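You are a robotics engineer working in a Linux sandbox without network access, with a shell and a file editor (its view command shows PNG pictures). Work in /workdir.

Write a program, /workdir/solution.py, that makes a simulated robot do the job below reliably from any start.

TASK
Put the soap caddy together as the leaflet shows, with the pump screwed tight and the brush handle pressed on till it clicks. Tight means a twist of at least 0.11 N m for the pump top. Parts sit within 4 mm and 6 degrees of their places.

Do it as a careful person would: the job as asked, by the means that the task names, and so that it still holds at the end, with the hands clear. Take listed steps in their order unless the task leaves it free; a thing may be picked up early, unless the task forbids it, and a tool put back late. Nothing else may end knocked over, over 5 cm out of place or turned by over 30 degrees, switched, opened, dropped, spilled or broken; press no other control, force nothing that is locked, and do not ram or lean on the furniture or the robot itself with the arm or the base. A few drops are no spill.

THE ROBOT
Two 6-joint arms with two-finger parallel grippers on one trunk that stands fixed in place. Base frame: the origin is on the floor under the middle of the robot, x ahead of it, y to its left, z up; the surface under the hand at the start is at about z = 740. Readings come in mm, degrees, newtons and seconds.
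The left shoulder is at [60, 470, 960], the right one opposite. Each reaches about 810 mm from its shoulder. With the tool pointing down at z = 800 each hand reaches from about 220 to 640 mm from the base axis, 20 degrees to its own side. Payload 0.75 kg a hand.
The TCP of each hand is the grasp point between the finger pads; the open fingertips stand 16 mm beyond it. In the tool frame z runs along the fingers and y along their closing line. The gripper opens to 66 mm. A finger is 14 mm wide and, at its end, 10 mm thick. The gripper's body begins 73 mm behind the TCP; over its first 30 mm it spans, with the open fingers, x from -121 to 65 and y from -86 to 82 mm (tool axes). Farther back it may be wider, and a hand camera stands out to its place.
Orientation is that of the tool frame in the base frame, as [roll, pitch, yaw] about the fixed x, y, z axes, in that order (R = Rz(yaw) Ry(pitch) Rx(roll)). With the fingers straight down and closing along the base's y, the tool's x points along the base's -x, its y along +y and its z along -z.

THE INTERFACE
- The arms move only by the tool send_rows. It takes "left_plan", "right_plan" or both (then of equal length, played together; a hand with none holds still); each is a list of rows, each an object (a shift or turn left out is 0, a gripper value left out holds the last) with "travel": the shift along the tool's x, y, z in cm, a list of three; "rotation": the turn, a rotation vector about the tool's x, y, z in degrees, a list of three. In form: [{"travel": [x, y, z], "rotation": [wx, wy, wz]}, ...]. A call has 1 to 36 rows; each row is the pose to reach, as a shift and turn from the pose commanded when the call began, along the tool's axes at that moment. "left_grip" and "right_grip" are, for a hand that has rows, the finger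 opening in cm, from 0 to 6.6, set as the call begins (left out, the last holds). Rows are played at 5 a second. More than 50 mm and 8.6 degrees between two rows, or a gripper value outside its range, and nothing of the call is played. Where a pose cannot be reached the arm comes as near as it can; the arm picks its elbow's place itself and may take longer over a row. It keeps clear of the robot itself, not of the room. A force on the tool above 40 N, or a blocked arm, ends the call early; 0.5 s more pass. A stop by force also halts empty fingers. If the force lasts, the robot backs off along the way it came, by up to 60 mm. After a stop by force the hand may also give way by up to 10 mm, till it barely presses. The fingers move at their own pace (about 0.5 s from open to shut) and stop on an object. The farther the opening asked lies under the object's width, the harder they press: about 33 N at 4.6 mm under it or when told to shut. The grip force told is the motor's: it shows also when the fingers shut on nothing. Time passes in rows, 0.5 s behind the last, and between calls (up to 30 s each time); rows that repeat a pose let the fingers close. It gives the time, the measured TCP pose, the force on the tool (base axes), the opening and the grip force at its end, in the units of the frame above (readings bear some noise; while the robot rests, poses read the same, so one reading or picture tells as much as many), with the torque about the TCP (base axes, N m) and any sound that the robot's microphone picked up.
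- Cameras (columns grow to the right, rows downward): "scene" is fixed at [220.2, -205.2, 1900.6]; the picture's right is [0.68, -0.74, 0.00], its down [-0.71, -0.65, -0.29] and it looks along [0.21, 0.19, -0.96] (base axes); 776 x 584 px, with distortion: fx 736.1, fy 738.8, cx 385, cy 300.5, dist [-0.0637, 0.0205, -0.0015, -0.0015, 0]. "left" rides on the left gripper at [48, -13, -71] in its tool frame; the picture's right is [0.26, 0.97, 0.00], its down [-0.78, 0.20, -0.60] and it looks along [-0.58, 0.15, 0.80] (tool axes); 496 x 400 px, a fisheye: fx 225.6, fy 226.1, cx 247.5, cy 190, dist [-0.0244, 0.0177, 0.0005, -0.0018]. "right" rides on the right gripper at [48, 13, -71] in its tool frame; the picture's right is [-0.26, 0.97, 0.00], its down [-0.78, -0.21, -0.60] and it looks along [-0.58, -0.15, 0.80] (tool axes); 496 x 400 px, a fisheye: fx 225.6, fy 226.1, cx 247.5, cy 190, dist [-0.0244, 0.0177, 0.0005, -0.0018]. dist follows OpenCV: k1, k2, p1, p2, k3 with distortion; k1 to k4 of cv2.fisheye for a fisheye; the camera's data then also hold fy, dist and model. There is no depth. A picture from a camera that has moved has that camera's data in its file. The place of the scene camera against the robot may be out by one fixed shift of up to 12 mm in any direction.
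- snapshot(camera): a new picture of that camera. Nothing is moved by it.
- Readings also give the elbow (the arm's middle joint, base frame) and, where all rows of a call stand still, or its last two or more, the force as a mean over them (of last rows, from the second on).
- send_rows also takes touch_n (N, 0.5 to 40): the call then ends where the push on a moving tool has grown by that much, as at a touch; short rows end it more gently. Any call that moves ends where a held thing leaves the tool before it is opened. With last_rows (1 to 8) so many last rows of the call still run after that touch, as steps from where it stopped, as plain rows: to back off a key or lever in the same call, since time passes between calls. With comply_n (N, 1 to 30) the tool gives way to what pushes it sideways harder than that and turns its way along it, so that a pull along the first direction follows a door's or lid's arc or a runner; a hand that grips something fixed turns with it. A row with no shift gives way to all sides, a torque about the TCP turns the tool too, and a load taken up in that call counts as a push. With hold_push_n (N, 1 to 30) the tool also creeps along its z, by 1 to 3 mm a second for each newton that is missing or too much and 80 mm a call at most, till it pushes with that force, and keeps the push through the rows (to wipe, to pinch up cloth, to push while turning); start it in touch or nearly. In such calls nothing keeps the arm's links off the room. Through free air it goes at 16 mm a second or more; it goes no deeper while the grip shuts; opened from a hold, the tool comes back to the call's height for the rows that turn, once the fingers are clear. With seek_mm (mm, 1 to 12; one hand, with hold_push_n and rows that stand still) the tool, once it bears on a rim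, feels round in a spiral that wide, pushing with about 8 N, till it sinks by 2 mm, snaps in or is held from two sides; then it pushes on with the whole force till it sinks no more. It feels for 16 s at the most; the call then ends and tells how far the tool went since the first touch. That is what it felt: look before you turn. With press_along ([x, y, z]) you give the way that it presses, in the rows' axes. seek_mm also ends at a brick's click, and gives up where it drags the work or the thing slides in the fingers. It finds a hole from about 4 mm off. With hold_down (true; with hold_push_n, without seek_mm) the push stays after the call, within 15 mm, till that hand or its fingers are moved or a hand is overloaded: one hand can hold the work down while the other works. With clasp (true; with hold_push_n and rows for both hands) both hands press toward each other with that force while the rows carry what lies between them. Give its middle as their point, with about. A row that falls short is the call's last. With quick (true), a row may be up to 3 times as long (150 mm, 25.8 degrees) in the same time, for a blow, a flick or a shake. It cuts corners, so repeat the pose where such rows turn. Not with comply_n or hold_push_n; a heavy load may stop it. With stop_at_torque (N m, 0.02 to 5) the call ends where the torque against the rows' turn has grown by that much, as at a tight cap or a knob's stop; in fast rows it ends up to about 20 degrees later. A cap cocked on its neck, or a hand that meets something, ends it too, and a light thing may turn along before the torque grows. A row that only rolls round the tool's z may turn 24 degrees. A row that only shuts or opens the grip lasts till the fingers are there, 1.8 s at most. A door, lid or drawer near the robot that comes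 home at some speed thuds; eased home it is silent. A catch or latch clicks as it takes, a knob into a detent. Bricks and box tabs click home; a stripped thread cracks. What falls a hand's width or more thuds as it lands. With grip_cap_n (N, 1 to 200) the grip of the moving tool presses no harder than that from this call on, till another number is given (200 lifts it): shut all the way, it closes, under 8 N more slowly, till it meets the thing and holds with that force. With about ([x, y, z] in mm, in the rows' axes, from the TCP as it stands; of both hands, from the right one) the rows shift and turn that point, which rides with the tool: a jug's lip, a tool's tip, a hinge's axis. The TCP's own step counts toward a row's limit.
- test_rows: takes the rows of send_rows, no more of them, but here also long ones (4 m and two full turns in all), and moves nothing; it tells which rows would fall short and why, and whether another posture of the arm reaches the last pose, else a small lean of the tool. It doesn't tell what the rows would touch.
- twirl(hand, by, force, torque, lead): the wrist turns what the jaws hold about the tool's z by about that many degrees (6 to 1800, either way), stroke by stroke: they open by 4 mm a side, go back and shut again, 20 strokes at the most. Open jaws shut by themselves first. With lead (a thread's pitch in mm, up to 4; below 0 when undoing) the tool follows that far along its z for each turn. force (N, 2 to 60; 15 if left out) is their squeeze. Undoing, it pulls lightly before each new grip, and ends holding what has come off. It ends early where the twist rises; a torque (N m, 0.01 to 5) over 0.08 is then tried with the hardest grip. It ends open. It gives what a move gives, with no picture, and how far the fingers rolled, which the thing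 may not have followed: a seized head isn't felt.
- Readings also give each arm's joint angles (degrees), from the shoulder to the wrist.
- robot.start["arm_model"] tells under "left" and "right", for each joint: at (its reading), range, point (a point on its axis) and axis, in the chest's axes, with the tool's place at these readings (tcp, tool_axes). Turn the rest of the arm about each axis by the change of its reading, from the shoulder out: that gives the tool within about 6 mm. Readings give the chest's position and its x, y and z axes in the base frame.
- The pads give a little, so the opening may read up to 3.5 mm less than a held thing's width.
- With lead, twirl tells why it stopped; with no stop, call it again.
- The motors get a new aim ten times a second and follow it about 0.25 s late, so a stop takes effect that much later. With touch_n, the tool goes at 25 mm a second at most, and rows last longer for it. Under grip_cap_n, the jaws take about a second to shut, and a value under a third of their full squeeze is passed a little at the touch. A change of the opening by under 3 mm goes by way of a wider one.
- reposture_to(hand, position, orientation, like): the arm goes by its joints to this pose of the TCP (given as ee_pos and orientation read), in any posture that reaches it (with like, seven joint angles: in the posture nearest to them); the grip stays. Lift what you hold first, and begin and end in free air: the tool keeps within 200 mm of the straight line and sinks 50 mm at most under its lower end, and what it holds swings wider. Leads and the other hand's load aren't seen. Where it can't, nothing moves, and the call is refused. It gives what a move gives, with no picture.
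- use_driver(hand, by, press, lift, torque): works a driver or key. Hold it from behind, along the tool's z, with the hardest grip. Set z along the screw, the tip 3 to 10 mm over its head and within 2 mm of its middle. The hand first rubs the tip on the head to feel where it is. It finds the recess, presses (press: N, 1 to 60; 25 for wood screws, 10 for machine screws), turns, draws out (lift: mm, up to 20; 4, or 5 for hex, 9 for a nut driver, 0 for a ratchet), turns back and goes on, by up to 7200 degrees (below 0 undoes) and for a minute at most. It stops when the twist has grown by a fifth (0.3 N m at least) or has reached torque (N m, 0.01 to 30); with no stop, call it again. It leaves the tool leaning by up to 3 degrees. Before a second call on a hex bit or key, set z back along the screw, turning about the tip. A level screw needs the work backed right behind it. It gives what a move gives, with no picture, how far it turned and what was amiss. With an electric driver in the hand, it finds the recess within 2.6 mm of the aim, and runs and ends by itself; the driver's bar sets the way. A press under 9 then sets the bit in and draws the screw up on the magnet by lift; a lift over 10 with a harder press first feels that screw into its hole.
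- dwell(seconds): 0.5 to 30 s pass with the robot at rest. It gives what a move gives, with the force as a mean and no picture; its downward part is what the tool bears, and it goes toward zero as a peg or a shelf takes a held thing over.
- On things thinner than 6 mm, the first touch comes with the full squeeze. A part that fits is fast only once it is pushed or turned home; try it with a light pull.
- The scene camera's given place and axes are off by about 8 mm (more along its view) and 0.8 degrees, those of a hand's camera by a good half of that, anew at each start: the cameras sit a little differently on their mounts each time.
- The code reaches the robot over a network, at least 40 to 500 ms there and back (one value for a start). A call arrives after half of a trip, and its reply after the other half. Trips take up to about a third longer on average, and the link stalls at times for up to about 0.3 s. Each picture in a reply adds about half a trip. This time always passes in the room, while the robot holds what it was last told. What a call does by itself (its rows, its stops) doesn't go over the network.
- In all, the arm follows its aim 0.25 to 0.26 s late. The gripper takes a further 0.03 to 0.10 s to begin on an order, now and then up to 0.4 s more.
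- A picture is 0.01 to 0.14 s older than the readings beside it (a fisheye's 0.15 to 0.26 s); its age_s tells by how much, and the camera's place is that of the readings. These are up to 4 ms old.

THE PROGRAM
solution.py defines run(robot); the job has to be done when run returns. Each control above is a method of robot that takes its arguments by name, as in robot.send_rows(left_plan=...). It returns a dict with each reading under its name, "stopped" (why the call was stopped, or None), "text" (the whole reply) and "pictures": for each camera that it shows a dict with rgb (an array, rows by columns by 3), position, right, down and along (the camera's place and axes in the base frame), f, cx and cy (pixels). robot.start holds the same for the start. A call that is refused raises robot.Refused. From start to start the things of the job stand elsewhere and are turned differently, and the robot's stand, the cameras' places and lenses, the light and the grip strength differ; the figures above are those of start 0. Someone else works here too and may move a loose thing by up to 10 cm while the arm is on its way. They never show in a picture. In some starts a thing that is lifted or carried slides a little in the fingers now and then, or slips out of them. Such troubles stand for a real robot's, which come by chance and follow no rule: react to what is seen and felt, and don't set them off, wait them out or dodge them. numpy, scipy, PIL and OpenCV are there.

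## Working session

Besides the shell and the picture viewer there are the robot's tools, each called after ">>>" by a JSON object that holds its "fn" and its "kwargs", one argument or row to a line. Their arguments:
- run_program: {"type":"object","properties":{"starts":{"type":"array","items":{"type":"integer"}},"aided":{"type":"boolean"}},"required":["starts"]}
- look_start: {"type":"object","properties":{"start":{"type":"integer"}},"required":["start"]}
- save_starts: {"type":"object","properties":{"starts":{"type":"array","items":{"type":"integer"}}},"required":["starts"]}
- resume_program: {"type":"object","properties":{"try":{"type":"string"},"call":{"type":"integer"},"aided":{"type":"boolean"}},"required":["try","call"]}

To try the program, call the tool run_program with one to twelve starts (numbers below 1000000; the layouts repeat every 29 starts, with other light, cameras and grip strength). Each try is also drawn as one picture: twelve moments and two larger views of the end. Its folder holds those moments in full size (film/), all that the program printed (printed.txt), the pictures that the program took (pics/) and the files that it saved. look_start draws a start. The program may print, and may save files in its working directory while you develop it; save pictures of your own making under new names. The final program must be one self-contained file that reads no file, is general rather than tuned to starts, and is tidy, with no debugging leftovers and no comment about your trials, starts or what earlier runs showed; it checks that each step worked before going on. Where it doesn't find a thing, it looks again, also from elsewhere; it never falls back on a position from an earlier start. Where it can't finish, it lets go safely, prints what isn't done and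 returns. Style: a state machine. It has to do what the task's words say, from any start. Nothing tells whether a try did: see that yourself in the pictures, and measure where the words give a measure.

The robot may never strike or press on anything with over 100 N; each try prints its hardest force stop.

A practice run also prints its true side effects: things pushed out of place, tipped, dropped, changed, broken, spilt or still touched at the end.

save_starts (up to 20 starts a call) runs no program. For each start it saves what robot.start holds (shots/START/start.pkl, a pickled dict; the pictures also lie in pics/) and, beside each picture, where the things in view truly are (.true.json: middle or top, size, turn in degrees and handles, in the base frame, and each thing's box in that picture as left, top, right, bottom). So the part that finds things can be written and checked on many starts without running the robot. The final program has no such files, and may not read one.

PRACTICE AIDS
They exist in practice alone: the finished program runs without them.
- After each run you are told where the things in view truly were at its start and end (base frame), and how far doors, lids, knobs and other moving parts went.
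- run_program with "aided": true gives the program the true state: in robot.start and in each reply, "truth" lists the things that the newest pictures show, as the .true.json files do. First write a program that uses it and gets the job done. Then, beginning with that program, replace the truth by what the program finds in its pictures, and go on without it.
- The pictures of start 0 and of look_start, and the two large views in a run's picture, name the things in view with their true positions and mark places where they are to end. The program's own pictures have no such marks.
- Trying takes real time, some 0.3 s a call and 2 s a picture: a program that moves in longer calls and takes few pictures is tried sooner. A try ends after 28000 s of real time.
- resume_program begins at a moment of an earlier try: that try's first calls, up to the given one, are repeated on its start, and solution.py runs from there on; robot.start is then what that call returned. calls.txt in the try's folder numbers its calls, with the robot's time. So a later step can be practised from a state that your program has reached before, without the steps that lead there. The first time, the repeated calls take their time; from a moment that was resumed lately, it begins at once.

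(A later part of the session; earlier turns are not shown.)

```bash
cd /workdir; sed -n 1,30p src/a_geo.py; cat src/b_shape.py src/c_hand.py
```

```text
"""Assembles the soap caddy with two arms.

One estimate (World) holds the pose of every part and the errors of the arms and cameras; each picture
refines it by fitting the parts' edges. The job itself is the state machine in Job.
Lengths are in mm, angles in degrees, poses are 4 x 4 matrices.
"""
import functools
import heapq
import itertools
from typing import NamedTuple

import cv2
import numpy as np
from scipy.ndimage import gaussian_filter
from scipy.spatial import ConvexHull
from scipy.spatial.transform import Rotation

TABLE = 740.0
HANDS = ("left", "right")
I3, I4 = np.eye(3), np.eye(4)
UP = np.array([0.0, 0.0, 1.0])
DOWN = np.diag([-1.0, 1.0, -1.0])


# ---------------------------------------------------------------- geometry

def rot(axis, angle):
    c, s = np.cos(np.radians(angle)), np.sin(np.radians(angle))
    i, j = (axis + 1) % 3, (axis + 2) % 3
    R = np.eye(3)
from a_geo import *
# ---------------------------------------------------------------- shapes

GROUND, CREAM, BAMBOO, GREEN, BROWN, ORANGE, RED, WOOD, BRISTLE, STEEL, BLACK, WHITE, ROBOT = range(13)


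class Shape:
    """A thing as convex solids, with the edges that a camera can find on it and the extra berth that it is given."""

    def __init__(self, berth=0.0):
        self.solids, self.edges, self.outlines, self.berth = [], [], [], berth

    def solid(self, material, corners):
        corners = np.array(corners, float)
        planes = ConvexHull(corners).equations
        planes = planes[np.unique(np.round(planes, 3), axis=0, return_index=True)[1]]
        middle = (corners.min(0) + corners.max(0)) / 2
        self.solids.append((material, corners, planes, middle, norm(corners - middle).max()))

    def line(self, a, b, step=5.0):
        a, b = np.array(a, float), np.array(b, float)
        n = max(1, round(norm(b - a) / step))
        self.edges += [np.r_[a + (i + 0.5) / n * (b - a), (b - a) / n, 0] for i in range(n)]

    def box(self, material, a, b, step=5.0):
        corners = np.array(list(itertools.product(*zip(a, b))), float)
        self.solid(material, corners)
        for i, bit in itertools.product(range(8), (1, 2, 4)):
            if step and not i & bit:
                self.line(corners[i], corners[i | bit], step)

    def circle(self, r, z, M=I4, smooth=False):
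        """A round edge; a smooth one shows only where it is part of the outline."""
        n = int(12 + 0.8 * r)
        for a in np.arange(n) * 2 * np.pi / n:
            along = np.array([-np.sin(a), np.cos(a), 0]) * 2 * np.pi * r / n
            self.edges.append(np.r_[apply(M, [r * np.cos(a), r * np.sin(a), z]), M[:3, :3] @ along, smooth])

    def turned(self, material, profile, M=I4, step=4.0):
        """A convex body of revolution about M's z through the profile's (radius, height) pairs."""
        a = np.arange(20) * np.pi / 10
        self.solid(material, apply(M, np.vstack([np.c_[r * np.cos(a), r * np.sin(a), z + 0 * a] for r, z in profile])))
        for (r0, z0), (r1, z1) in zip(profile, profile[1:]):
            length = np.hypot(r1 - r0, z1 - z0)
            n = max(1, round(length / step)) if step else 0
            for f in (np.arange(n) + 0.5) / max(n, 1):
                self.outlines.append(np.r_[M[:3].T.ravel(), r0 + f * (r1 - r0), z0 + f * (z1 - z0), (r1 - r0) / (z1 - z0), length / n])

    def done(self):
        self.edges, self.outlines = np.reshape(self.edges, (-1, 7)), np.reshape(self.outlines, (-1, 16))
        self.corners = np.vstack([s[1] for s in self.solids])
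        self.low, self.high = self.corners.min(0), self.corners.max(0)
        self.middle = (self.low + self.high) / 2
        self.radius = norm(self.corners - self.middle).max()
        self.planes = np.vstack([s[2] for s in self.solids])
        self.firsts = np.cumsum([0] + [len(s[2]) for s in self.solids[:-1]])
        return self

    def points(self):
        """Points along the edges of the solids, the farther apart the wider the berth."""
        step, points = 3.5 + self.berth, [self.corners]
        for _, corners, *_ in self.solids:
            hull = ConvexHull(corners)
            for face, (simplex, neighbours) in enumerate(zip(hull.simplices, hull.neighbors)):
                for i, other in enumerate(neighbours):
                    if other > face and hull.equations[face, :3] @ hull.equations[other, :3] < 0.9999:
                        a, b = corners[np.delete(simplex, i)]
                        points.append(np.linspace(a, b, 2 + int(norm(b - a) / step)))
        points = np.vstack(points)
        return points[np.unique(np.round(points / (0.7 * step)), axis=0, return_index=True)[1]]

    def skin(self):
        """Points just under the surface, each followed by its material."""
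        random, points = np.random.default_rng(0), []
        hulls = [ConvexHull(s[1]) for s in self.solids]
        total = sum(hull.area**0.7 for hull in hulls)
        for (material, corners, *_), hull in zip(self.solids, hulls):
            faces = corners[hull.simplices]
            area = norm(np.cross(faces[:, 1] - faces[:, 0], faces[:, 2] - faces[:, 0]))
            k = random.choice(len(faces), int(240 * hull.area**0.7 / total), p=area / area.sum())
            on = np.einsum("nk,nkj->nj", random.dirichlet([0.6] * 3, len(k)), faces[k])
            points.append(np.c_[on - hull.equations[k, :3], np.full(len(k), material)])
        return np.vstack(points)

    def samples(self, eye):
        """Points on the edges and on the round outlines seen from eye, the stretch each stands for, and which are smooth."""
        points, stretches = [self.edges[:, :3]], [self.edges[:, 3:6]]
        axes, origin = self.outlines[:, :9].reshape(-1, 3, 3), self.outlines[:, 9:12]
        r, z, slope, length = self.outlines[:, 12:].T
        c = np.einsum("nij,nj->ni", axes, eye - origin)
        cos = (r - slope * (z - c[:, 2])) / (np.hypot(c[:, 0], c[:, 1]) + 1e-9)
        there = np.abs(cos) < 0.97
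        for side in (-1, 1):
            a = np.arctan2(c[:, 1], c[:, 0]) + side * np.arccos(np.clip(cos, -1, 1))
            point = np.c_[r * np.cos(a), r * np.sin(a), z]
            along = unit(np.c_[slope * np.cos(a), slope * np.sin(a), 1 + 0 * a]) * length[:, None]
            points.append((np.einsum("nij,ni->nj", axes, point) + origin)[there])
            stretches.append(np.einsum("nij,ni->nj", axes, along)[there])
        points = np.vstack(points)
        return points, np.vstack(stretches), np.r_[self.edges[:, 6], np.zeros(len(points) - len(self.edges))] > 0

    def cast(self, eye, rays):
        """How far unit rays from eye go till they meet the shape, and the material there. Solids of GROUND don't show."""
        far, what = np.full(len(rays), np.inf), np.zeros(len(rays), int)
        for material, _, planes, middle, radius in (s for s in self.solids if s[0] != GROUND):
            v = middle - eye
            k = np.flatnonzero(v @ v - np.maximum(rays @ v, 0) ** 2 < radius**2)
            rate = rays[k] @ planes[:, :3].T
            t = -(planes[:, :3] @ eye + planes[:, 3]) / np.where(rate == 0, 1e-12, rate)
            enter, leave = np.where(rate < 0, t, 0).max(1), np.where(rate >= 0, t, np.inf).min(1)
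            hit = (enter < leave) & (enter < far[k])
            far[k[hit]], what[k[hit]] = enter[hit], material
        return far, what

    def distances(self, points):
        """A lower bound of each point's distance from the shape, below zero inside."""
        return np.maximum.reduceat(self.planes[:, :3] @ points.T + self.planes[:, 3:], self.firsts).min(0)

    def gap(self, points, limit):
        """The least of those distances, and limit at the most."""
        return self.distances(points[(np.abs(points - self.middle) < self.high - self.middle + limit).all(1)]).min(initial=limit)


def clearance(moving, fixed, limit):
    """The least gap between two lists of things, less their berths, and limit at the most."""
    centres = np.array([apply(M, shape.middle) for shape, M in fixed])
    sizes = np.array([shape.radius + shape.berth for shape, _ in fixed])
    for shape, M in moving:
        for i in np.flatnonzero(norm(centres - apply(M, shape.middle)) < sizes + shape.radius + shape.berth + limit):
            thing, D = fixed[i][0], inv(fixed[i][1]) @ M
            berth = shape.berth + thing.berth
            if (np.abs(apply(D, shape.middle) - thing.middle) < thing.high - thing.middle + shape.radius + berth + limit).all():
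                limit = thing.gap(apply(D, shape.points), limit + berth) - berth
                limit = shape.gap(apply(inv(D), thing.points), limit + berth) - berth
    return limit


SIDES = (-1, 1)
CELL_Y, DISH_FLOOR, SOCKET_X, SOCKET_Y, SOCKET_TOP = -13.9, 10.0, 80.2, 37.2, 36.0
SLOT_X, CELL_X, RAIL_BAR, COLLAR_RIM = 41.1, 70.6, 135.2, 57.4


def dish_shape():
    s = Shape()
    s.box(CREAM, (-113, -52, 0), (113, 52, 8))
    for u in SIDES:
        s.box(CREAM, (u * 101.2, CELL_Y - 35.5, 8), (u * 108.1, CELL_Y + 35.5, 26.9), 0)
        for x, y in ((101.2, 30.2), (108.1, 35.5)):
            s.line((u * x, CELL_Y - y, 26.9), (u * x, CELL_Y + y, 26.9))
            for v in SIDES:
                s.line((u * 23.3, CELL_Y + v * y, 26.9), (u * x, CELL_Y + v * y, 26.9))
                s.line((u * 23.3, CELL_Y + v * y, 8), (u * 23.3, CELL_Y + v * y, 26.9))
        for v in SIDES:
            s.box(CREAM, (u * 23.3, CELL_Y + v * 30.2, 8), (u * 108.1, CELL_Y + v * 35.5, 26.9), 0)
        socket = pose((u * SOCKET_X, SOCKET_Y, 0))
        s.turned(CREAM, [(10.4, 8), (10.4, SOCKET_TOP)], socket)
        s.circle(10.4, SOCKET_TOP, socket)
        s.circle(6.2, SOCKET_TOP, socket)
    return s.done()


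def grid_shape():
    s = Shape()
    s.box(BAMBOO, (-100, -28.9, 0), (100, 28.9, 8))
    return s.done()


def frame_shape():
    s = Shape()
    for u in SIDES:
        s.box(GREEN, (-100, u * 26.3, 0), (100, u * 28.9, 60), 0)
        s.box(GREEN, (u * 97.5, -28.9, 0), (u * 100, 28.9, 60), 0)
        for z, (x, y) in itertools.product((0, 60), ((100, 28.9), (97.5, 26.3))):
            s.line((-x, u * y, z), (x, u * y, z))
            s.line((u * x, -y, z), (u * x, y, z))
        for v in SIDES:
            s.line((u * 100, v * 28.9, 0), (u * 100, v * 28.9, 60))
            for w in SIDES:
                s.box(GREEN, (u * SLOT_X + w * 3.3, v * 22.8, 0), (u * SLOT_X + w * 5.7, v * 26.3, 59.2), 0)
                s.line((u * SLOT_X + w * 3.3, v * 22.8, 59.2), (u * SLOT_X + w * 3.3, v * 26.3, 59.2))
    return s.done()


def partition_shape():
    s = Shape()
    s.box(BAMBOO, (-2.5, -25.5, 0), (2.5, 25.5, 74), 4)
    return s.done()


STAND_SLOTS = (pose((-50.1, 0, 8)), pose((-5.0, 0, 8)))


def stand_shape():
    s = Shape()
    s.box(BROWN, (-70, -30, 0), (70, 30, 7.7))
    post = pose((46.3, 0, 0))
    s.turned(BROWN, [(10.5, 7.7), (10.5, 82)], post)
    s.circle(10.5, 82, post)
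    s.circle(4.6, 82, post)
    for slot, u in itertools.product(STAND_SLOTS, SIDES):
        s.box(BROWN, (slot[0, 3] + u * 3.3, -28, 7.7), (slot[0, 3] + u * 9.8, 28, 26), 0)
        s.line((slot[0, 3] + u * 9.8, -28, 26), (slot[0, 3] + u * 9.8, 28, 26))
    return s.done()


def bottle_shape():
    s = Shape()
    s.turned(ORANGE, [(24.3, 0), (24.3, 83), (12.6, 93.6)])
    s.turned(ORANGE, [(10.8, 93.6), (10.8, 110)])
    for r, z in ((24.3, 0), (10.8, 110), (8.3, 110)):
        s.circle(r, z)
    s.circle(24.3, 83, smooth=True)
    return s.done()


def head_shape():
    s = Shape()
    s.turned(BRISTLE, [(20.5, 0), (20.5, 21)], step=0)
    s.turned(WOOD, [(23.85, 21), (23.85, 30.1)])
    s.turned(STEEL, [(4.6, 30.1), (4.6, 42)])
    for r, z in ((23.85, 21), (23.85, 30.1), (4.6, 42)):
        s.circle(r, z)
    return s.done()


def handle_shape():
    s = Shape()
    s.turned(RED, [(13.5, 0), (13.5, 8), (12.9, 16), (12.1, 23)])
    s.turned(RED, [(12.1, 23), (15.3, 30), (19.4, 36), (19.8, 42), (19.8, 48), (15.8, 53), (9.2, 55)], step=2)
    s.circle(13.5, 0)
    for r, z in ((19.4, 36), (19.8, 48), (15.8, 53), (9.2, 55)):
        s.circle(r, z, smooth=True)
    return s.done()


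def rail_shape():
    s = Shape()
    bar = pose((0, 0, RAIL_BAR), rot_y(90))
    s.turned(WOOD, [(9, -56), (9, 56)], bar)
    for u in SIDES:
        leg = pose((u * SOCKET_X, 0, 0))
        s.turned(STEEL, [(3.8, 0), (3.8, RAIL_BAR - 12)], leg)
        s.turned(STEEL, [(3.8, u * 56), (3.8, u * 68)], bar)
        s.turned(STEEL, [(4, -9), (4, 9)], pose((u * 75.5, 0, RAIL_BAR - 4.7), rot_y(-45 * u)), 0)
        s.circle(3.8, 0, leg)
        s.circle(9, u * 56, bar)
    return s.done()


def with_nozzle(s):
    s.box(BLACK, (-3.7, -35.3, 94), (3.7, -10, 100.3), 4)
    return s.done()


def pump_body():
    s = Shape()
    s.turned(WHITE, [(2.5, 0), (2.5, COLLAR_RIM)])
    s.turned(BLACK, [(14.75, COLLAR_RIM), (14.75, 75)])
    s.turned(STEEL, [(4.6, 75), (4.6, 89.9)])
    s.turned(BLACK, [(10.6, 89.9), (10.6, 100.3)])
    for r, z in ((2.5, 0), (14.75, COLLAR_RIM), (14.75, 75), (10.6, 89.9), (10.6, 100.3)):
        s.circle(r, z)
    return s


def leaflet_shape():
    s = Shape(berth=6)
    corners = [(-210, 0, 2.5), (210, 0, 2.5), (210, 147, 263.5), (-210, 147, 263.5)]
    s.solid(CREAM, corners + [(x, y + 3, z) for x, y, z in corners])
    for a, b in zip(corners, corners[1:] + corners[:1]):
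        s.line(a, b, 12)
    drawings = {GREEN: ([(18, 238), (30, 246), (79, 229), (69, 206), (18, 222)], [(-62, 52), (5, 38), (-4, 24), (-62, 40)],
                        [(3, 145), (68, 122), (59, 108), (3, 122)]),
                BAMBOO: ([(100, 22), (150, 22), (150, 51), (100, 51)], [(-90, 234), (-81, 242), (-19, 220), (-27, 211)]),
                RED: ([(158, 27), (178, 27), (178, 47), (158, 47)],)}
    for material, outlines in drawings.items():
        for outline in outlines:
            s.solid(material, [(x, 0.491 * up - proud, 2.5 + 0.871 * up) for x, up in outline for proud in (0, 1)])
    return s.done()


SHAPES = {"leaflet": leaflet_shape(), "dish": dish_shape(), "grid": grid_shape(), "frame": frame_shape(),
          "stand": stand_shape(), "partition 1": partition_shape(), "partition 2": partition_shape(), "bottle": bottle_shape(),
          "head": head_shape(), "handle": handle_shape(), "rail": rail_shape(), "pump": with_nozzle(pump_body())}
NOZZLE, PUMP_BODY = with_nozzle(Shape()), pump_body().done()
from b_shape import *
FINGER_TIP = np.array([(8.4, 0.7, 17.2), (-1.4, 0.1, 15.8), (-1.4, 2, 15.8)])
FINGER_WINDOW = np.array([(0.2, 2.8, -6.2), (-11.2, 5.7, -39.9)])
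FINGER_KNEE = np.array([(19.3, 23.55, -36), (19.3, 5.6, -36), (-19.75, 5.2, -36), (-19.75, 22, -36)])
FINGER_ROOT = np.array([(x, y, z) for x, z in ((26, -55), (-25.5, -55), (21, -74), (-21, -74)) for y in (6.8, 27)])


@functools.lru_cache(maxsize=None)
def finger_shape(opening):
    s = Shape()
    for u in SIDES:
        tip, knee, root, window = ((p + [0, opening / 2, 0]) * [1, u, 1] for p in (FINGER_TIP, FINGER_KNEE, FINGER_ROOT, FINGER_WINDOW))
        s.solid(ROBOT, np.r_[tip, knee])
        s.solid(ROBOT, np.r_[knee, root])
        s.box(GROUND, (-7.3, u * opening / 2, -12), (7.3, u * (opening / 2 + 9.5), 16.5), 0)
        s.line(0.75 * tip[0] + 0.25 * tip[1], 0.25 * tip[0] + 0.75 * tip[1], 1.5)
        s.line(0.97 * tip[1] + 0.03 * knee[2], knee[2], 2)
        s.line(0.3 * tip[0] + 0.7 * knee[0], 0.96 * tip[0] + 0.04 * knee[0], 2)
        s.line(*window, 2)
    return s.done()


def body_shape(side):
    """The gripper behind its fingers, with the lens on that side."""
    s = Shape(berth=5)
    s.box(ROBOT, (-21, -84, -104), (19, 84, -73), 0)
    s.box(ROBOT, (-38, -42, -116), (32, 42, -80), 0)
    s.box(ROBOT, (-121, -24, -152), (-68, 24, -96), 0)
    s.box(ROBOT, (-68, -22, -142), (-30, 22, -112), 0)
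    s.box(ROBOT, (32, 0, -100), (65, 27 * side, -71), 0)
    s.turned(ROBOT, [(36, -HAND - 20), (36, -116)], step=0)
    return s.done()


def link_shape():
    s = Shape(berth=15)
    s.turned(ROBOT, [(38, -20), (38, 320)], step=0)
    return s.done()


BODY, LINK = {"left": body_shape(-1), "right": body_shape(1)}, link_shape()


def arm_things(hand, q, opening):
    """Shape and pose of an arm's fingers, gripper, forearm and upper arm."""
    elbow, wrist, M = arm_links(hand, q)
    links = [(LINK, pose(a, rot_z(q[0]) @ rot_y(pitch))) for a, pitch in ((elbow, q[1] + q[2]), (SHOULDER[hand], q[1] + UPPER_BEND))]
    return [(finger_shape(round(4 * opening) / 4), M), (BODY[hand], M)] + links
```

```bash
cd /workdir; cat src/d_view.py
```

```text
from c_hand import *
# ---------------------------------------------------------------- pictures

# hue, its spread, then the ranges of saturation and of brightness against the mat's
COLOURS = {BAMBOO: (38, 9, 0.25, 1.1, 0.08, 9), GREEN: (115, 34, 0.17, 1.1, 0.08, 9), BROWN: (28, 8, 0.42, 1.1, 0.15, 1.7),
           ORANGE: (21, 7.5, 0.48, 1.1, 0.08, 9), RED: (5, 8, 0.35, 1.1, 0.08, 9), WOOD: (32, 8, 0.3, 0.9, 0.08, 9),
           BRISTLE: (42, 14, 0.2, 0.8, 0.2, 9)}
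MAT = np.array([112.0, 121.0, 127.0])


def ramp(v, edge, width):
    return np.clip(0.5 + (v - edge) / width, 0, 1)


def likeness(raw, gain):
    """How well each pixel suits each material, from 0 to 1; gain balances the picture on the mat's colour."""
    rgb = raw * gain.astype(np.float32)
    glare, blank = ramp(raw.max(2), 240, 24), ramp(raw.min(2), 232, 24)
    hue, saturation, value = cv2.split(cv2.cvtColor(rgb, cv2.COLOR_RGB2HSV))
    value = value / MAT.max()
    warmth = np.log((rgb[..., 0] + 8) / (rgb[..., 2] + 8))
    like = {m: ramp(-np.abs(wrapped(hue - h)), -1.4 * dh - 10 * glare, dh) * ramp(saturation, s0 * (1 - 0.4 * glare), 0.12) * ramp(-saturation, -s1, 0.12)
            * ramp(value, v0, 0.15) * ramp(-value, -v1, 0.4) for m, (h, dh, s0, s1, v0, v1) in COLOURS.items()}
    pale = ramp(-saturation, -0.3, 0.12)
    shaded = ramp(warmth, 0.1, 0.08) * ramp(-saturation, -0.42, 0.1) * ramp(-np.abs(hue - 40), -16, 10) * ramp(value, 0.38, 0.15) * ramp(-value, -1, 0.3)
    like[CREAM] = np.maximum(pale * np.maximum(ramp(warmth, 0.04, 0.1) * ramp(value, 0.8, 0.4), blank), shaded)
    like[WHITE] = np.maximum(pale * np.maximum(ramp(warmth, 0.0, 0.1) * ramp(value, 1.1, 0.3), blank), shaded)
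    like[STEEL] = pale * np.maximum(ramp(warmth, -0.03, 0.08) * ramp(value, 0.35, 0.3), np.maximum(ramp(value, 1.45, 0.3), blank))
    like[BLACK] = like[ROBOT] = ramp(-value, -0.62, 0.25) * ramp(-saturation * np.maximum(value, 0.3), -0.14, 0.08)
    like[GROUND] = 0 * value
    return np.stack([like[m] for m in range(len(like))], -1).astype(np.float32)


def sampled(image, uv):
    uv = uv.astype(np.float32)
    return cv2.remap(image, uv[..., 0], uv[..., 1], cv2.INTER_LINEAR, borderMode=cv2.BORDER_REPLICATE)


def in_sight(cam, P, margin=4):
    """Pixels of points in the camera's frame, and which of them the picture covers."""
    uv = project(cam, P)
    height, width = cam["rgb"].shape[:2]
    seen = (P[..., 2] > 0.3 * norm(P)) & (uv > margin).all(-1) & (uv < [width - 1 - margin, height - 1 - margin]).all(-1)
    if cam["model"] == "fisheye":
        seen &= norm(uv - [cam["cx"], cam["cy"]]) < width / 2 - 2 - margin
    return uv, seen


def cast_all(things, eye, rays):
    """How far rays from eye go among things (pairs of shape and pose), and the material that they meet."""
    far, what = np.full(len(rays), np.inf), np.zeros(len(rays), int)
    for shape, M in things:
        v = apply(M, shape.middle) - eye
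        k = np.flatnonzero((v @ v - np.maximum(rays @ v, 0) ** 2 < shape.radius**2))
        if len(k):
            f, w = shape.cast(apply(inv(M), eye), rays[k] @ M[:3, :3])
            nearer = f < far[k]
            far[k[nearer]], what[k[nearer]] = f[nearer], w[nearer]
    return far, what


class Edges:
    """The visible edge points of a shape in a picture, each with the picture's edges nearby that might be it."""

    def __init__(self, view, shape, M, things, reach):
        """M is the shape's pose and things are all that can hide it, in the camera's frame."""
        points, stretches, smooth = shape.samples(inv(M)[:3, 3])
        lever, P, along = points - shape.middle, apply(M, points), stretches @ M[:3, :3].T
        uv, seen = in_sight(view.cam, P)
        seen[seen] = cast_all(things, np.zeros(3), unit(P[seen]))[0] > norm(P[seen]) - 1.5
        lever, P, along, uv, smooth = lever[seen], P[seen], along[seen], uv[seen], smooth[seen]
        rate = np.stack([project(view.cam, P + 0.01 * e) - uv for e in I3], -1) / 0.01
        tangent = np.einsum("nij,nj->ni", rate, along)
        normal = unit(tangent)[:, ::-1] * [-1, 1]
        across = np.einsum("ni,nij->nj", normal, rate)
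        pixel = across / norm(across)[:, None] ** 2
        sides = [cast_all(things, np.zeros(3), unit(P + u * 1.5 * pixel)) for u in SIDES]
        keep = (norm(tangent) > 0.5) & ~(smooth & (sides[0][1] == sides[1][1]))
        for far, what in sides:
            keep &= (far > norm(P) - 12) | ((what != ROBOT) & (far > norm(P) - 40))
        push = (across @ M[:3, :3])[keep]
        self.rates = np.c_[push, np.radians(np.cross(lever[keep], push))]
        self.uv, self.normal = uv[keep], normal[keep]
        self.length = np.minimum(norm(tangent[keep]), 12.0)
        self.noise, self.leeway = np.hypot(0.3, 0.12 * norm(push)), np.hypot(0.75, 0.5 * norm(push))
        self.telling = self.length * np.where(sides[0][1] == sides[1][1], 0.3, 1.0)[keep]
        self.count = len(self.uv)
        if self.count:
            self._find(view, [what[keep] for _, what in sides], reach)

    def _find(self, view, materials, reach):
        d = np.arange(-2 * int(reach) - 6, 2 * int(reach) + 7) / 2
        line = self.uv[:, None] + d[None, :, None] * self.normal[:, None]
        side = (self.normal[:, ::-1] * [-1, 1])[:, None]
        strip = sum(sampled(view.rgb, line + o * side) for o in (-1, 0, 1)) / 3
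        step = norm(strip[:, 2:] - strip[:, :-2]) / (strip[:, 1:-1].max(2) + 50)
        before, here, after = step[:, 2:-4], step[:, 3:-3], step[:, 4:-2]
        offset = d[4:-4] + 0.25 * (before - after) / np.minimum(before - 2 * here + after, -1e-6)
        score = ((here > before) & (here >= after)) * here**2 / (here**2 + 0.055**2)
        col, row = np.moveaxis(np.clip(np.rint(line).astype(int), 0, np.array(view.rgb.shape[1::-1]) - 1), -1, 0)
        a, b = (m[:, None] for m in materials)
        low, high = (row[:, :-8], col[:, :-8]), (row[:, 8:], col[:, 8:])
        suits_a = np.where(a == GROUND, 1 - 0.6 * view.like[(*low, b)], view.like[(*low, a)])
        suits_b = np.where(b == GROUND, 1 - 0.6 * view.like[(*high, a)], view.like[(*high, b)])
        score = score * np.where(a == b, 0.1 + 0.7 * np.maximum(suits_a, suits_b), (0.2 + 0.8 * suits_a) * (0.2 + 0.8 * suits_b))
        best = np.argsort(-score, axis=1)[:, :5]
        self.score = np.take_along_axis(score, best, 1)
        self.offset = np.where(self.score > 0, np.take_along_axis(offset, best, 1), 99)

    def support(self, moves, blur):
        """For each move of the shape (six numbers), how well each candidate edge is met."""
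        miss = self.offset - (moves @ self.rates.T)[..., None]
        return self.score * np.exp(-0.5 * (miss / np.hypot(blur, self.noise)[:, None]) ** 2)

    def share(self, move):
        """How much of the edges is met after a move, with leeway for the model's own errors."""
        miss = (self.offset - (self.rates @ move)[:, None]) / self.leeway[:, None]
        return np.minimum((self.score * np.exp(-0.5 * miss**2)).max(1) / 0.25, 1) @ self.telling / self.telling.sum()

    def worth(self, moves, blur):
        return np.log(1 + self.support(moves, blur).max(-1) / 0.15) @ self.length / 12

    def settle(self, moves, mean, spread, blurs, trust):
        """Slides each move onto the edges under a prior; gives the moves and the information in the edges."""
        prior = np.linalg.inv(spread)
        for blur in blurs:
            met = self.support(moves, blur)
            sharp = met**2
            aim = (sharp * self.offset).sum(-1) / (sharp.sum(-1) + 1e-12)
            weight = met.max(-1) / (met.max(-1) + 0.15) * self.length * trust / (self.noise**2 + 0.25 * blur**2)
            information = np.einsum("kn,ni,nj->kij", weight, self.rates, self.rates)
            moves = np.linalg.solve(information + prior, ((weight * aim) @ self.rates + prior @ mean)[..., None])[..., 0]
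        return moves, information


class View:
    """One picture with its colours balanced on the mat."""

    def __init__(self, camera, cam, eye, arms, gain):
        self.camera, self.cam, self.eye, self.arms = camera, cam, eye, arms
        ground = np.stack(np.meshgrid(np.arange(270.0, 620, 6), np.arange(-290.0, 300, 6), [TABLE]), -1).reshape(-1, 3)
        uv, seen = in_sight(cam, apply(inv(eye), ground))
        rgb = cam["rgb"][uv[seen, 1].astype(int), uv[seen, 0].astype(int)] + 1.0
        tint = rgb / rgb.mean(1, keepdims=True) * gain / gain.mean() - MAT / MAT.mean()
        mat = (norm(tint) < 0.1) & (rgb.mean(1) > 55) & (rgb.mean(1) < 200)
        if mat.sum() > 200:
            cool = tint[:, 0] - tint[:, 2]
            mat &= cool < np.percentile(cool[mat], 25) + 0.06
            gain = MAT / np.median(rgb[mat], axis=0)
        self.gain = gain
        self.rgb = cam["rgb"].astype(np.float32)
        self.like = likeness(cv2.GaussianBlur(self.rgb, (0, 0), 0.6), gain)

    def discount(self, earlier, things):
        """Rules out the pixels that look as they did in an earlier picture of a fixed camera, but for where things lay then."""
        now, then = (cv2.GaussianBlur(view.rgb * view.gain.astype(np.float32), (0, 0), 1) for view in (self, earlier))
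        same = ramp(-norm(now - then) / (then.max(2) + 30), -0.12, 0.08)
        covered = np.zeros(same.shape, np.uint8)
        for shape, M in things:
            cv2.fillConvexPoly(covered, cv2.convexHull(project(self.cam, apply(inv(self.eye) @ M, shape.corners)).astype(np.int32)), 1)
        self.like *= (1 - same * (1 - cv2.dilate(covered, np.ones((9, 9)))))[..., None]

    def evidence(self, points, materials, things):
        """How much the picture speaks for (1) or against (-1) each of a part's materials at each point, and which points it shows."""
        P = apply(inv(self.eye), points)
        uv, seen = in_sight(self.cam, P, 1)
        col, row = np.rint(uv[seen]).astype(int).T
        first, which = np.unique(row // 2 * 1000 + col // 2, return_index=True, return_inverse=True)[1:]
        far, what = (a[which] for a in cast_all(things + self.arms, self.eye[:3, 3], unit(points[seen][first] - self.eye[:3, 3])))
        like = self.like[..., materials][row, col]
        taken = self.like[row, col, what] * (what != ROBOT)
        votes = np.zeros((len(points), len(materials)), np.float32)
        votes[seen] = np.maximum(like, 0.7 * like.max(1, keepdims=True)) * (2 - taken[:, None]) - 1
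        seen[seen] = far > norm(P[seen]) - 2
        return votes * seen[:, None], seen

    def outline_match(self, shape, poses, shifts, things):
        """For each pose of a shape and each shift of it, how well its edges lie on the picture's."""
        smooth = cv2.GaussianBlur(self.rgb, (0, 0), 0.8)
        gx, gy = (np.gradient(smooth, axis=k) / (smooth.max(2, keepdims=True) + 50) for k in (1, 0))
        tensor = np.dstack([(gx * gx - gy * gy).sum(2), 2 * (gx * gy).sum(2)]) / ((gx * gx + gy * gy).sum(2, keepdims=True) + 0.025**2)
        tensor, back, scores = cv2.GaussianBlur(tensor, (0, 0), 2), inv(self.eye), []
        things = [(thing, back @ M) for thing, M in things + self.arms]
        w = np.stack(np.meshgrid(*2 * [np.arange(-60, 61) / 50]), -1).reshape(-1, 2)
        depth = cast_all(things, np.zeros(3), np.c_[unit(w) * np.sin(norm(w))[:, None], np.cos(norm(w))])[0].reshape(121, 121)
        for M in poses:
            M = back @ M
            points, stretches, _ = shape.samples(inv(M)[:3, 3])
            P, along = apply(M, points), stretches @ M[:3, :3].T
            keep = cast_all([(shape, M)], np.zeros(3), unit(P))[0] > norm(P) - 1.5
            if not keep.any():
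                scores.append(np.zeros(len(shifts)))
                continue
            P, along = P[keep], along[keep]
            tangent = (project(self.cam, P + 0.01 * along) - project(self.cam, P)) / 0.01
            tx, ty = unit(tangent).T
            P = (P + (shifts @ back[:3, :3].T)[:, None]).astype(np.float32)
            uv, seen = in_sight(self.cam, P)
            w = unit(P[..., :2]) * np.arccos(np.clip(unit(P)[..., 2:], 0.37, 1))
            seen &= depth[tuple(np.rint(60 + 50 * w[..., ::-1]).astype(int).transpose(2, 0, 1))] > norm(P) - 3
            length = np.minimum(norm(tangent), 12.0) * seen
            met = (sampled(tensor, uv) * np.c_[ty * ty - tx * tx, -2 * tx * ty]).sum(2)
            scores.append((met * length).sum(1) / np.sqrt(length.sum(1) + 100))
        return np.array(scores)

    def search(self, eye, group, blockers, poses, radius, cell=2.0):
        """Slides each of the poses over the table within radius, matching the colours of the group's silhouette.

        The group is a list of shapes with their poses against its first. Gives (score, pose) for each pose.
        """
        main = group[0][0]
        centre = apply(poses[0], main.middle)
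        half = int((main.radius * 1.25 + 22) / cell)
        span = np.arange(-half - int(radius / cell), half + int(radius / cell) + 1) * cell
        plane = centre + np.stack(np.meshgrid(span, span, [0.0]), -1)[:, :, 0]
        uv, seen = in_sight(self.cam, apply(inv(eye), plane), 1)
        rays = plane[::3, ::3] - eye[:3, 3]
        far, other = (a.reshape(rays.shape[:2]) for a in cast_all(blockers, eye[:3, 3], unit(rays).reshape(-1, 3)))
        free, other = (a.repeat(3, 0).repeat(3, 1)[:len(span), :len(span)] for a in (far > norm(rays), other))
        like = np.dstack([sampled(self.like[..., m], uv) for m in range(ROBOT + 1)])
        taken = np.take_along_axis(like, other[..., None], 2)[..., 0] * (other != ROBOT)
        materials = {s[0] for shape, _ in group for s in shape.solids}
        evidence = {m: (2 * like[..., m] * (1 - taken) - 1) * (seen & free) for m in materials}
        found = []
        for M in poses:
            labels = np.zeros((2 * half + 1, 2 * half + 1), np.uint8)
            solids = [(s[0], apply(M @ place, s[1]) - eye[:3, 3]) for shape, place in group for s in shape.solids]
            for material, v in sorted(solids, key=lambda s: -norm(s[1]).max()):
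                flat = eye[:2, 3] + v[:, :2] * (centre[2] - eye[2, 3]) / np.minimum(v[:, 2:], -20) - centre[:2]
                cv2.fillConvexPoly(labels, cv2.convexHull(np.rint((flat / cell + half) * 16).astype(np.int32)), material, shift=4)
            score, total = 0, 1e-6
            for m in materials:
                inside = (labels == m).astype(np.float32)
                band = cv2.dilate(inside, np.ones((9, 9))) * (labels == 0)
                weight = np.sqrt(inside.sum())
                template = weight * (inside / (inside.sum() + 1) - band / (band.sum() + 1))
                score, total = score + cv2.matchTemplate(evidence[m], template, cv2.TM_CCORR), total + 2 * weight
            _, best, _, at = cv2.minMaxLoc(score / total)
            found.append((best, shifted(M, [*((np.array(at) - len(score) // 2) * cell), 0])))
        return sorted(found, key=lambda f: -f[0])
```

```bash
cd /workdir; sed -n 1,359p src/e_world.py
```

```text
from d_view import *
# ---------------------------------------------------------------- the estimate of the world

MOUNT = {"left": pose((48.0, -12.7, -70.0), from_vector((-31.15, -23.96, 72.45))),
         "right": pose((48.0, 12.8, -70.5), from_vector((-25.68, -33.37, 100.82)))}
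# Independent causes of error in an arm's six joints and in its shoulder's place. The wrist is off by some degrees,
# but the fingertips only by some millimetres.
ARM_ERRORS = np.r_[[[-1.05, 0, 0, 3.7, 0, 0, 0, -3.7, 0], [0, 0, 0, 0, 2.2, 0, 7.1, 0, 0]], np.diag([0.3, 0.4, 0.45, 0.5, 0.5, 2.8, 2, 2, 2])]
JOINT_PLAY = np.array([0.2, 0.2, 0.25, 0.35, 0.35, 0.35])
PADS = pose(8 * UP)
PICTURE_ERROR = np.diag([0.08, 0.08, 0.08, 0.05, 0.05, 0.05]) ** 2
SURE_FIT, GOOD_FIT, FAIR_FIT = 0.75, 0.66, 0.58  # shares of a part's edges that the picture bears out

# How each part lies on the table: its poses at yaw 0, the yaws worth trying, and the doubt in its height and lean.
FLAT = (0.2, 0.2)
ANY_YAW, HALF_TURN = range(0, 360, 10), range(0, 180, 10)
RESTS = {"leaflet": ([I4], range(-105, -74, 3), (4.0, 1.5)), "dish": ([I4], ANY_YAW, FLAT), "frame": ([I4], HALF_TURN, FLAT),
         "grid": ([I4], HALF_TURN, FLAT), "stand": ([I4], ANY_YAW, FLAT),
         "bottle": ([I4], [0], FLAT), "handle": ([I4], [0], FLAT), "head": ([I4], [0], FLAT),
         "rail": ([pose((0, 0, 4.0), rot_x(-87.9))], ANY_YAW, (0.7, 0.7)),
         "pump": ([pose((0, 0, 26.0), rot_y(98) @ rot_z(a)) for a in (-13, 193)], ANY_YAW, (5.0, 12.0))}
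PARTITIONS = ("partition 1", "partition 2")
RESTS.update(dict.fromkeys(PARTITIONS, ([pose((0, 0, 2.5), rot_y(90 * u)) for u in SIDES], HALF_TURN, FLAT)))
REVERSIBLE = ("grid", "frame", *PARTITIONS)
PLACED = (*REVERSIBLE, "bottle", "pump", "head", "handle", "rail")


def resting(name, rest, xy, yaw):
    """The pose of a part that lies on the table in this way with its middle over xy."""
    M = pose((0, 0, TABLE), rot_z(yaw)) @ rest
    return shifted(M, [*(xy - apply(M, SHAPES[name].middle)[:2]), 0])


def upright(name, M):
    """The same pose, but the right way up if the part is alike at both ends."""
    middle = SHAPES[name].middle
    return M @ pose(middle, rot_x(180)) @ pose(-middle) if M[2, 2] < 0 and name in REVERSIBLE else M


def unlike(name, A, B):
    """How far the surface of a part at one pose strays from that at another."""
    return SHAPES[name].distances(apply(inv(B) @ A, SHAPES[name].skin[:, :3])).max()


def distinct(name, poses, count):
    """The first so many of a part's poses that differ from each other."""
    found = []
    for M in poses:
        if len(found) < count and all(unlike(name, M, N) > 6 for N in found):
            found.append(M)
    return found


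def spun(M, point, angles):
    """Pose M turned about the vertical through a point, by each of the angles."""
    return [pose(point, rot_z(a)) @ shifted(M, -point) for a in angles]


def camera_pose(cam):
    return pose(cam["position"], Rotation.from_matrix(np.column_stack([cam[k] for k in ("right", "down", "along")])).as_matrix())


class World:
    """A Kalman filter over the errors of both arms, of the cameras' mounts and of the parts' poses.

    Each part's pose is kept against its holder: the table (None), a hand or another part.
    """

    def __init__(self, scene):
        keys = ["scene"] + [(hand, k) for hand in HANDS for k in ("joints", "shoulder", "play", "mount")] + list(SHAPES)
        ends = np.cumsum([3 if key[-1] == "shoulder" else 6 for key in keys])
        self.block = dict(zip(keys, np.split(np.arange(ends[-1]), ends[:-1])))
        self.x, self.P = np.zeros(ends[-1]), np.zeros((ends[-1], ends[-1]))
        self.scene = camera_pose(scene)
        self.base, self.holder, self.q, self.opening, self.lost = {}, {}, {}, {}, []
        self.forget("scene", [8, 8, 12, 0.7, 0.7, 0.7])
        for hand in HANDS:
            k = np.r_[self.block[hand, "joints"], self.block[hand, "shoulder"]]
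            self.P[np.ix_(k, k)] = ARM_ERRORS.T @ ARM_ERRORS
            self.forget((hand, "play"), JOINT_PLAY)
            self.forget((hand, "mount"), [3.8, 3.0, 4.5, 0.3, 0.25, 0.3])
        self.gain = {camera: np.ones(3) for camera in ("scene", *HANDS)}
        self.random = np.random.default_rng(0)

    # -- bookkeeping

    @property
    def x(self):
        return self._x

    @x.setter
    def x(self, x):
        self._x = x
        SHOULDER.update({hand: SHOULDER_READ[hand] + x[self.block[hand, "shoulder"]] for hand in HANDS})

    def forget(self, key, sigma):
        k = self.block[key]
        self.x[k], self.P[k], self.P[:, k] = 0, 0, 0
        self.loosen(key, sigma)

    def loosen(self, key, sigma):
        """Adds doubt. A part turns about its middle or, in a hand, about the pads."""
        J = np.diag(np.array(sigma, float))
        if self.holder.get(key) in HANDS:
            J[:3, 3:] = np.radians(np.cross(J[3:, 3:], apply(inv(PADS) @ self.base[key], SHAPES[key].middle))).T
        self.P[np.ix_(self.block[key], self.block[key])] += J @ J.T

    def put(self, name, M, holder, sigma):
        """Sets a part's pose (given in the base frame); sigma is its doubt along and about the holder's axes."""
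        self.base[name], self.holder[name] = M if holder is None else inv(self.where(holder)) @ M, holder
        self.forget(name, sigma)
        self.lost = [n for n in self.lost if n != name]
        for partition, slot in zip(PARTITIONS, STAND_SLOTS):
            if name == "stand" and partition not in self.base:
                self.put(partition, M @ slot, name, [0.5, 1, 0.2, 0.5, 1.5, 1])

    def lose(self, name):
        """Enters a part as lost near where it was last."""
        self.put(name, self.where(name), None, [5] * 6)
        self.lost.append(name)

    def expect(self, name, M, sigma):
        """Takes in that a part lies at a pose in its holder's frame, within sigma."""
        k, middle, now = self.block[name], SHAPES[name].middle, inv(self.where(self.holder[name])) @ self.where(name)
        gain = self.P[:, k] @ np.linalg.inv(self.P[np.ix_(k, k)] + np.diag(sigma) ** 2)
        self.x = self.x + gain @ np.r_[apply(M, middle) - apply(now, middle), to_vector(M[:3, :3] @ now[:3, :3].T)]
        self.P = self.P - gain @ self.P[k]

    def saved(self):
        return [v.copy() for v in (self.x, self.P, self.base, self.holder, self.lost)]

    def restore(self, saved):
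        self.x, self.P, self.base, self.holder, self.lost = (v.copy() for v in saved)

    def swap(self, a, b):
        """Exchanges the names of two like parts."""
        order = np.arange(len(self.x))
        order[self.block[a]], order[self.block[b]] = self.block[b], self.block[a]
        self.x, self.P = self.x[order], self.P[np.ix_(order, order)]
        for table in (self.base, self.holder):
            table[a], table[b] = table[b], table[a]

    def read(self, hand, q, opening):
        """Takes an arm's readings; the play in its joints is known the less the farther they have moved."""
        if hand in self.q:
            moved = np.abs(q - self.q[hand])
            keep = np.exp(-(moved + 0.2 * moved.max()) / 40)
            k = self.block[hand, "play"]
            self.x[k] *= keep
            self.P[k] *= keep[:, None]
            self.P[:, k] *= keep
            self.loosen((hand, "play"), JOINT_PLAY * np.sqrt(1 - keep**2))
        self.q[hand], self.opening[hand] = q, opening

    def joint_error(self, hand, x=None):
        x = self.x if x is None else x
        return x[self.block[hand, "joints"]] + x[self.block[hand, "play"]]

    def joints(self, hand, x=None):
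        """An arm's true joint angles."""
        return self.q[hand] + self.joint_error(hand, x)

    def where(self, name, x=None):
        """The pose of a part or of a hand's tool."""
        x = self.x if x is None else x
        if name in HANDS:
            return shifted(forward(name, self.joints(name, x)), (x - self.x)[self.block[name, "shoulder"]])
        d, M, middle = x[self.block[name]], self.base[name], SHAPES[name].middle
        R = from_vector(d[3:]) @ M[:3, :3]
        M = pose(apply(M, middle) + d[:3] - R @ middle, R)
        return M if self.holder[name] is None else self.where(self.holder[name], x) @ M

    def mount(self, hand, x=None):
        d = (self.x if x is None else x)[self.block[hand, "mount"]]
        return pose(MOUNT[hand][:3, 3] + d[:3], from_vector(d[3:]) @ MOUNT[hand][:3, :3])

    def eye(self, camera, x=None):
        if camera == "scene":
            return self.scene @ nudge((self.x if x is None else x)[self.block["scene"]])
        return self.where(camera, x) @ self.mount(camera, x)

    def shape(self, name):
        return finger_shape(round(4 * self.opening[name]) / 4) if name in HANDS else SHAPES[name]

    def riders(self, name):
        """All parts that move with this part or hand."""
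        direct = [n for n in self.base if self.holder[n] == name]
        return direct + [n for d in direct for n in self.riders(d)]

    def held(self, hand):
        return next(iter(self.riders(hand)), None)

    def root(self, name):
        """The hand, or the part on the table, that carries a part."""
        return self.root(self.holder[name]) if self.holder.get(name) else name

    def known(self):
        """The parts that aren't lost."""
        gone = self.lost + [n for name in self.lost for n in self.riders(name)]
        return [n for n in self.base if n not in gone]

    def parts(self, without=(), x=None):
        """Shape and pose of the parts."""
        return [(SHAPES[n], self.where(n, x)) for n in self.known() if n not in without]

    def arm(self, hand, x=None):
        things = arm_things(hand, self.joints(hand, x), self.opening[hand])
        return [(shape, shifted(M, (self.where(hand, x) - things[0][1])[:3, 3])) for shape, M in things]

    def scenery(self, camera, without=(), x=None):
        """All that can get into a camera's view."""
        return self.parts(without, x) + self.arms_in_view(camera, x)

    def arms_in_view(self, camera, x=None):
        return [thing for hand in HANDS for thing in self.arm(hand, x)[:1 if hand == camera else 4]]

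    def causes(self, name):
        """The blocks of the state that a pose depends on."""
        if name is None:
            return []
        if name in HANDS:
            return [(name, "joints"), (name, "shoulder"), (name, "play")]
        return [name] + (self.causes(self.holder[name]) if name != "scene" else [])

    def linearised(self, function, keys, x):
        """A pose that depends on the state, and its rates of change in its own axes."""
        M, H = function(x), np.zeros((6, len(x)))
        back = inv(M)
        for i in np.concatenate([self.block[k] for k in set(keys)]):
            y = x.copy()
            y[i] += 1e-3
            D = (back @ function(y) - I4) / 1e-3
            H[:, i] = np.r_[D[:3, 3], np.degrees([D[2, 1], D[0, 2], D[1, 0]])]
        return M, H

    def seen_from(self, camera, name, x):
        """The pose of a thing's middle in a camera's frame, linearised."""
        keys = self.causes(name) + self.causes(camera) + ([(camera, "mount")] if camera in HANDS else [])
        middle = pose(self.shape(name).middle)
        return self.linearised(lambda y: inv(self.eye(camera, y)) @ self.where(name, y) @ middle, keys, x)

    def doubt(self, name, point, other):
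        """The covariance of a point of one thing, and of its turn, against another thing, in the first one's axes."""
        keys = self.causes(name) + self.causes(other)
        H = self.linearised(lambda y: inv(self.where(other, y)) @ self.where(name, y) @ pose(point), keys, self.x)[1]
        return H @ self.P @ H.T

    # -- looking

    def view(self, camera, cam):
        view = View(camera, cam, self.eye(camera), self.arms_in_view(camera), self.gain[camera])
        self.gain[camera] = view.gain
        return view

    def edges(self, view, name, x, reach):
        back = inv(self.eye(view.camera, x))
        things = [(shape, back @ M) for shape, M in self.scenery(view.camera, x=x)]
        return Edges(view, self.shape(name), back @ self.where(name, x), things, reach)

    def fit(self, view, name, guess=None):
        """Fits a thing's edges in a picture, from the estimate or from a guess at its pose.

        Gives the share of its edges that were met, their length in pixels, and the state and covariance that follow.
        """
        x = self.x
        M, H = self.seen_from(view.camera, name, x)
        cloud = H @ self.P @ H.T + PICTURE_ERROR
        if guess is not None:
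            aim = inv(self.eye(view.camera)) @ guess @ pose(self.shape(name).middle)
            share = np.linalg.inv(cloud + np.diag([2.0, 2, 2, 3, 3, 3]) ** 2)
            x, cloud = x + self.P @ H.T @ share @ between(M, aim), cloud - cloud @ share @ cloud
        for turn in range(3):
            M, H = self.seen_from(view.camera, name, x)
            spread, mean = H @ self.P @ H.T + PICTURE_ERROR, H @ (self.x - x)
            moves, blurs, reach = np.zeros((1, 6)), (1.0, 0.7, 0.5, 0.4), 4
            if turn == 0:
                rates = self.edges(view, name, x, 1).rates
                if len(rates) < 8:
                    return 0.0, 0.0, self.x, self.P
                wide = np.sqrt(np.percentile(np.einsum("ni,ij,nj->n", rates, cloud, rates), 80))
                reach = np.clip(3 * wide, 4, 30)
            edges = self.edges(view, name, x, reach)
            if edges.count < 8:
                return 0.0, 0.0, self.x, self.P
            if turn == 0 and wide > 0.6:
                blur = np.clip(wide / 3, 0.8, 3.5)
                moves = self.random.multivariate_normal(np.zeros(6), 1.3 * cloud, int(np.clip(150 * wide, 100, 1200)), method="eigh")
                moves = np.r_[moves[np.argsort(-edges.worth(moves, blur))[:15]], np.zeros((1, 6))]
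                blurs = np.geomspace(blur, 0.5, 7)
            trust = 1 / 12 if turn == 0 else 1 / (12 + edges.length.sum() / 20)
            moves, information = edges.settle(moves, mean, spread, blurs, trust)
            strain = np.einsum("ki,ij,kj->k", moves - mean, np.linalg.inv(spread), moves - mean)
            k = np.argmax(edges.worth(moves, 0.5) - strain / 2)
            x = self.x + self.P @ H.T @ np.linalg.solve(spread, moves[k] - mean)
        information = information[k]
        link = self.P @ H.T
        P = self.P - link @ np.linalg.solve(np.eye(6) + information @ spread, information) @ link.T
        self.last = (edges, moves[k], strain[k])  # DEV
        return edges.share(moves[k]), edges.length.sum(), x, (P + P.T) / 2

    def find_fingers(self, view):
        """Learns how a hand's camera sits from the dark outline of the fingers. Gives whether they fitted."""
        hand, k = view.camera, self.block[view.camera, "mount"]
        points, along, _ = self.shape(hand).samples(np.zeros(3))
        back = inv(self.mount(hand))
        uv = project(view.cam, apply(back, points))
        normal = unit(project(view.cam, apply(back, points + 0.01 * along)) - uv)[:, ::-1] * [-1, 1]
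        normal *= np.sign(points[:, 1:2])
        shifts = np.stack(np.meshgrid(*(np.arange(-n, n + 1.0) for n in (14, 11, 16))), -1).reshape(-1, 3)
        light = cv2.GaussianBlur(np.log(view.rgb.max(2) + 15) - view.like[..., ROBOT], (0, 0), 1)
        uv = project(view.cam, apply(back, points[::2] - shifts[:, None]))
        contrast = np.tanh(sampled(light, uv + 2 * normal[::2]) - sampled(light, uv - 2 * normal[::2])).mean(1)
        before = self.saved()
        self.x[k[:3]] += shifts[contrast.argmax()]
        self.P[k[:3]] = self.P[:, k[:3]] = 0
        self.loosen((hand, "mount"), [1.2, 1.2, 1.2, 0, 0, 0])
        share, _, self.x, self.P = self.fit(view, hand)
        if share < 0.8:
            self.restore(before)
        return share >= 0.8

    def refine(self, view, name):
        """Fits a thing where it is expected, and takes the fit over if it is good. Gives the share of its edges that were met."""
        rates = self.edges(view, name, self.x, 1).rates
        if len(rates) < 8:
            return 0.0
        H = self.seen_from(view.camera, name, self.x)[1]
        guess, on_table = None, self.holder[name] is None
        if on_table and np.percentile(np.einsum("ni,ij,nj->n", rates, H @ self.P @ H.T, rates), 80) > 7**2:
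            middle = apply(self.where(name), SHAPES[name].middle)
            score, guess = self.search(view, name, spun(self.where(name), middle, (-6, -3, 0, 3, 6)), 60)[0]
            if score < 0.25:
                return 0.0
        if on_table:
            height, lean = RESTS[name][2]
            self.loosen(name, [0.3, 0.3, height / 20, lean / 10, lean / 10, 0.2])
        share, length, x, P = self.fit(view, name, guess)
        self.note = f"{name} {share:.2f}/{self.last[2]:.0f}" if length else ""  # DEV
        if share >= GOOD_FIT and length > 40:
            self.x, self.P = x, P
        return share * (length > 40)

    def shows(self, view, name):
        """Whether enough of a part should be in a picture to tell if it is there."""
        return self.edges(view, name, self.x, 1).telling.sum() > (60 if view.camera == "scene" else 130)

    def look(self, view, first=()):
        """Refines all parts that show well in a picture, the largest first. Gives how well each of them fitted."""
        size = {n: self.edges(view, n, self.x, 1).length.sum() for n in self.known() if n != "leaflet"}
        order = sorted((n for n in size if size[n] > 150 or n in first), key=lambda n: (n not in first, -size[n]))
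        self.notes = []  # DEV
        shares = {}
        for name in order:
            self.note = name + " -"  # DEV
            shares[name] = self.refine(view, name)
            self.notes.append(self.note)  # DEV
        view.eye = self.eye(view.camera)
        return shares
```

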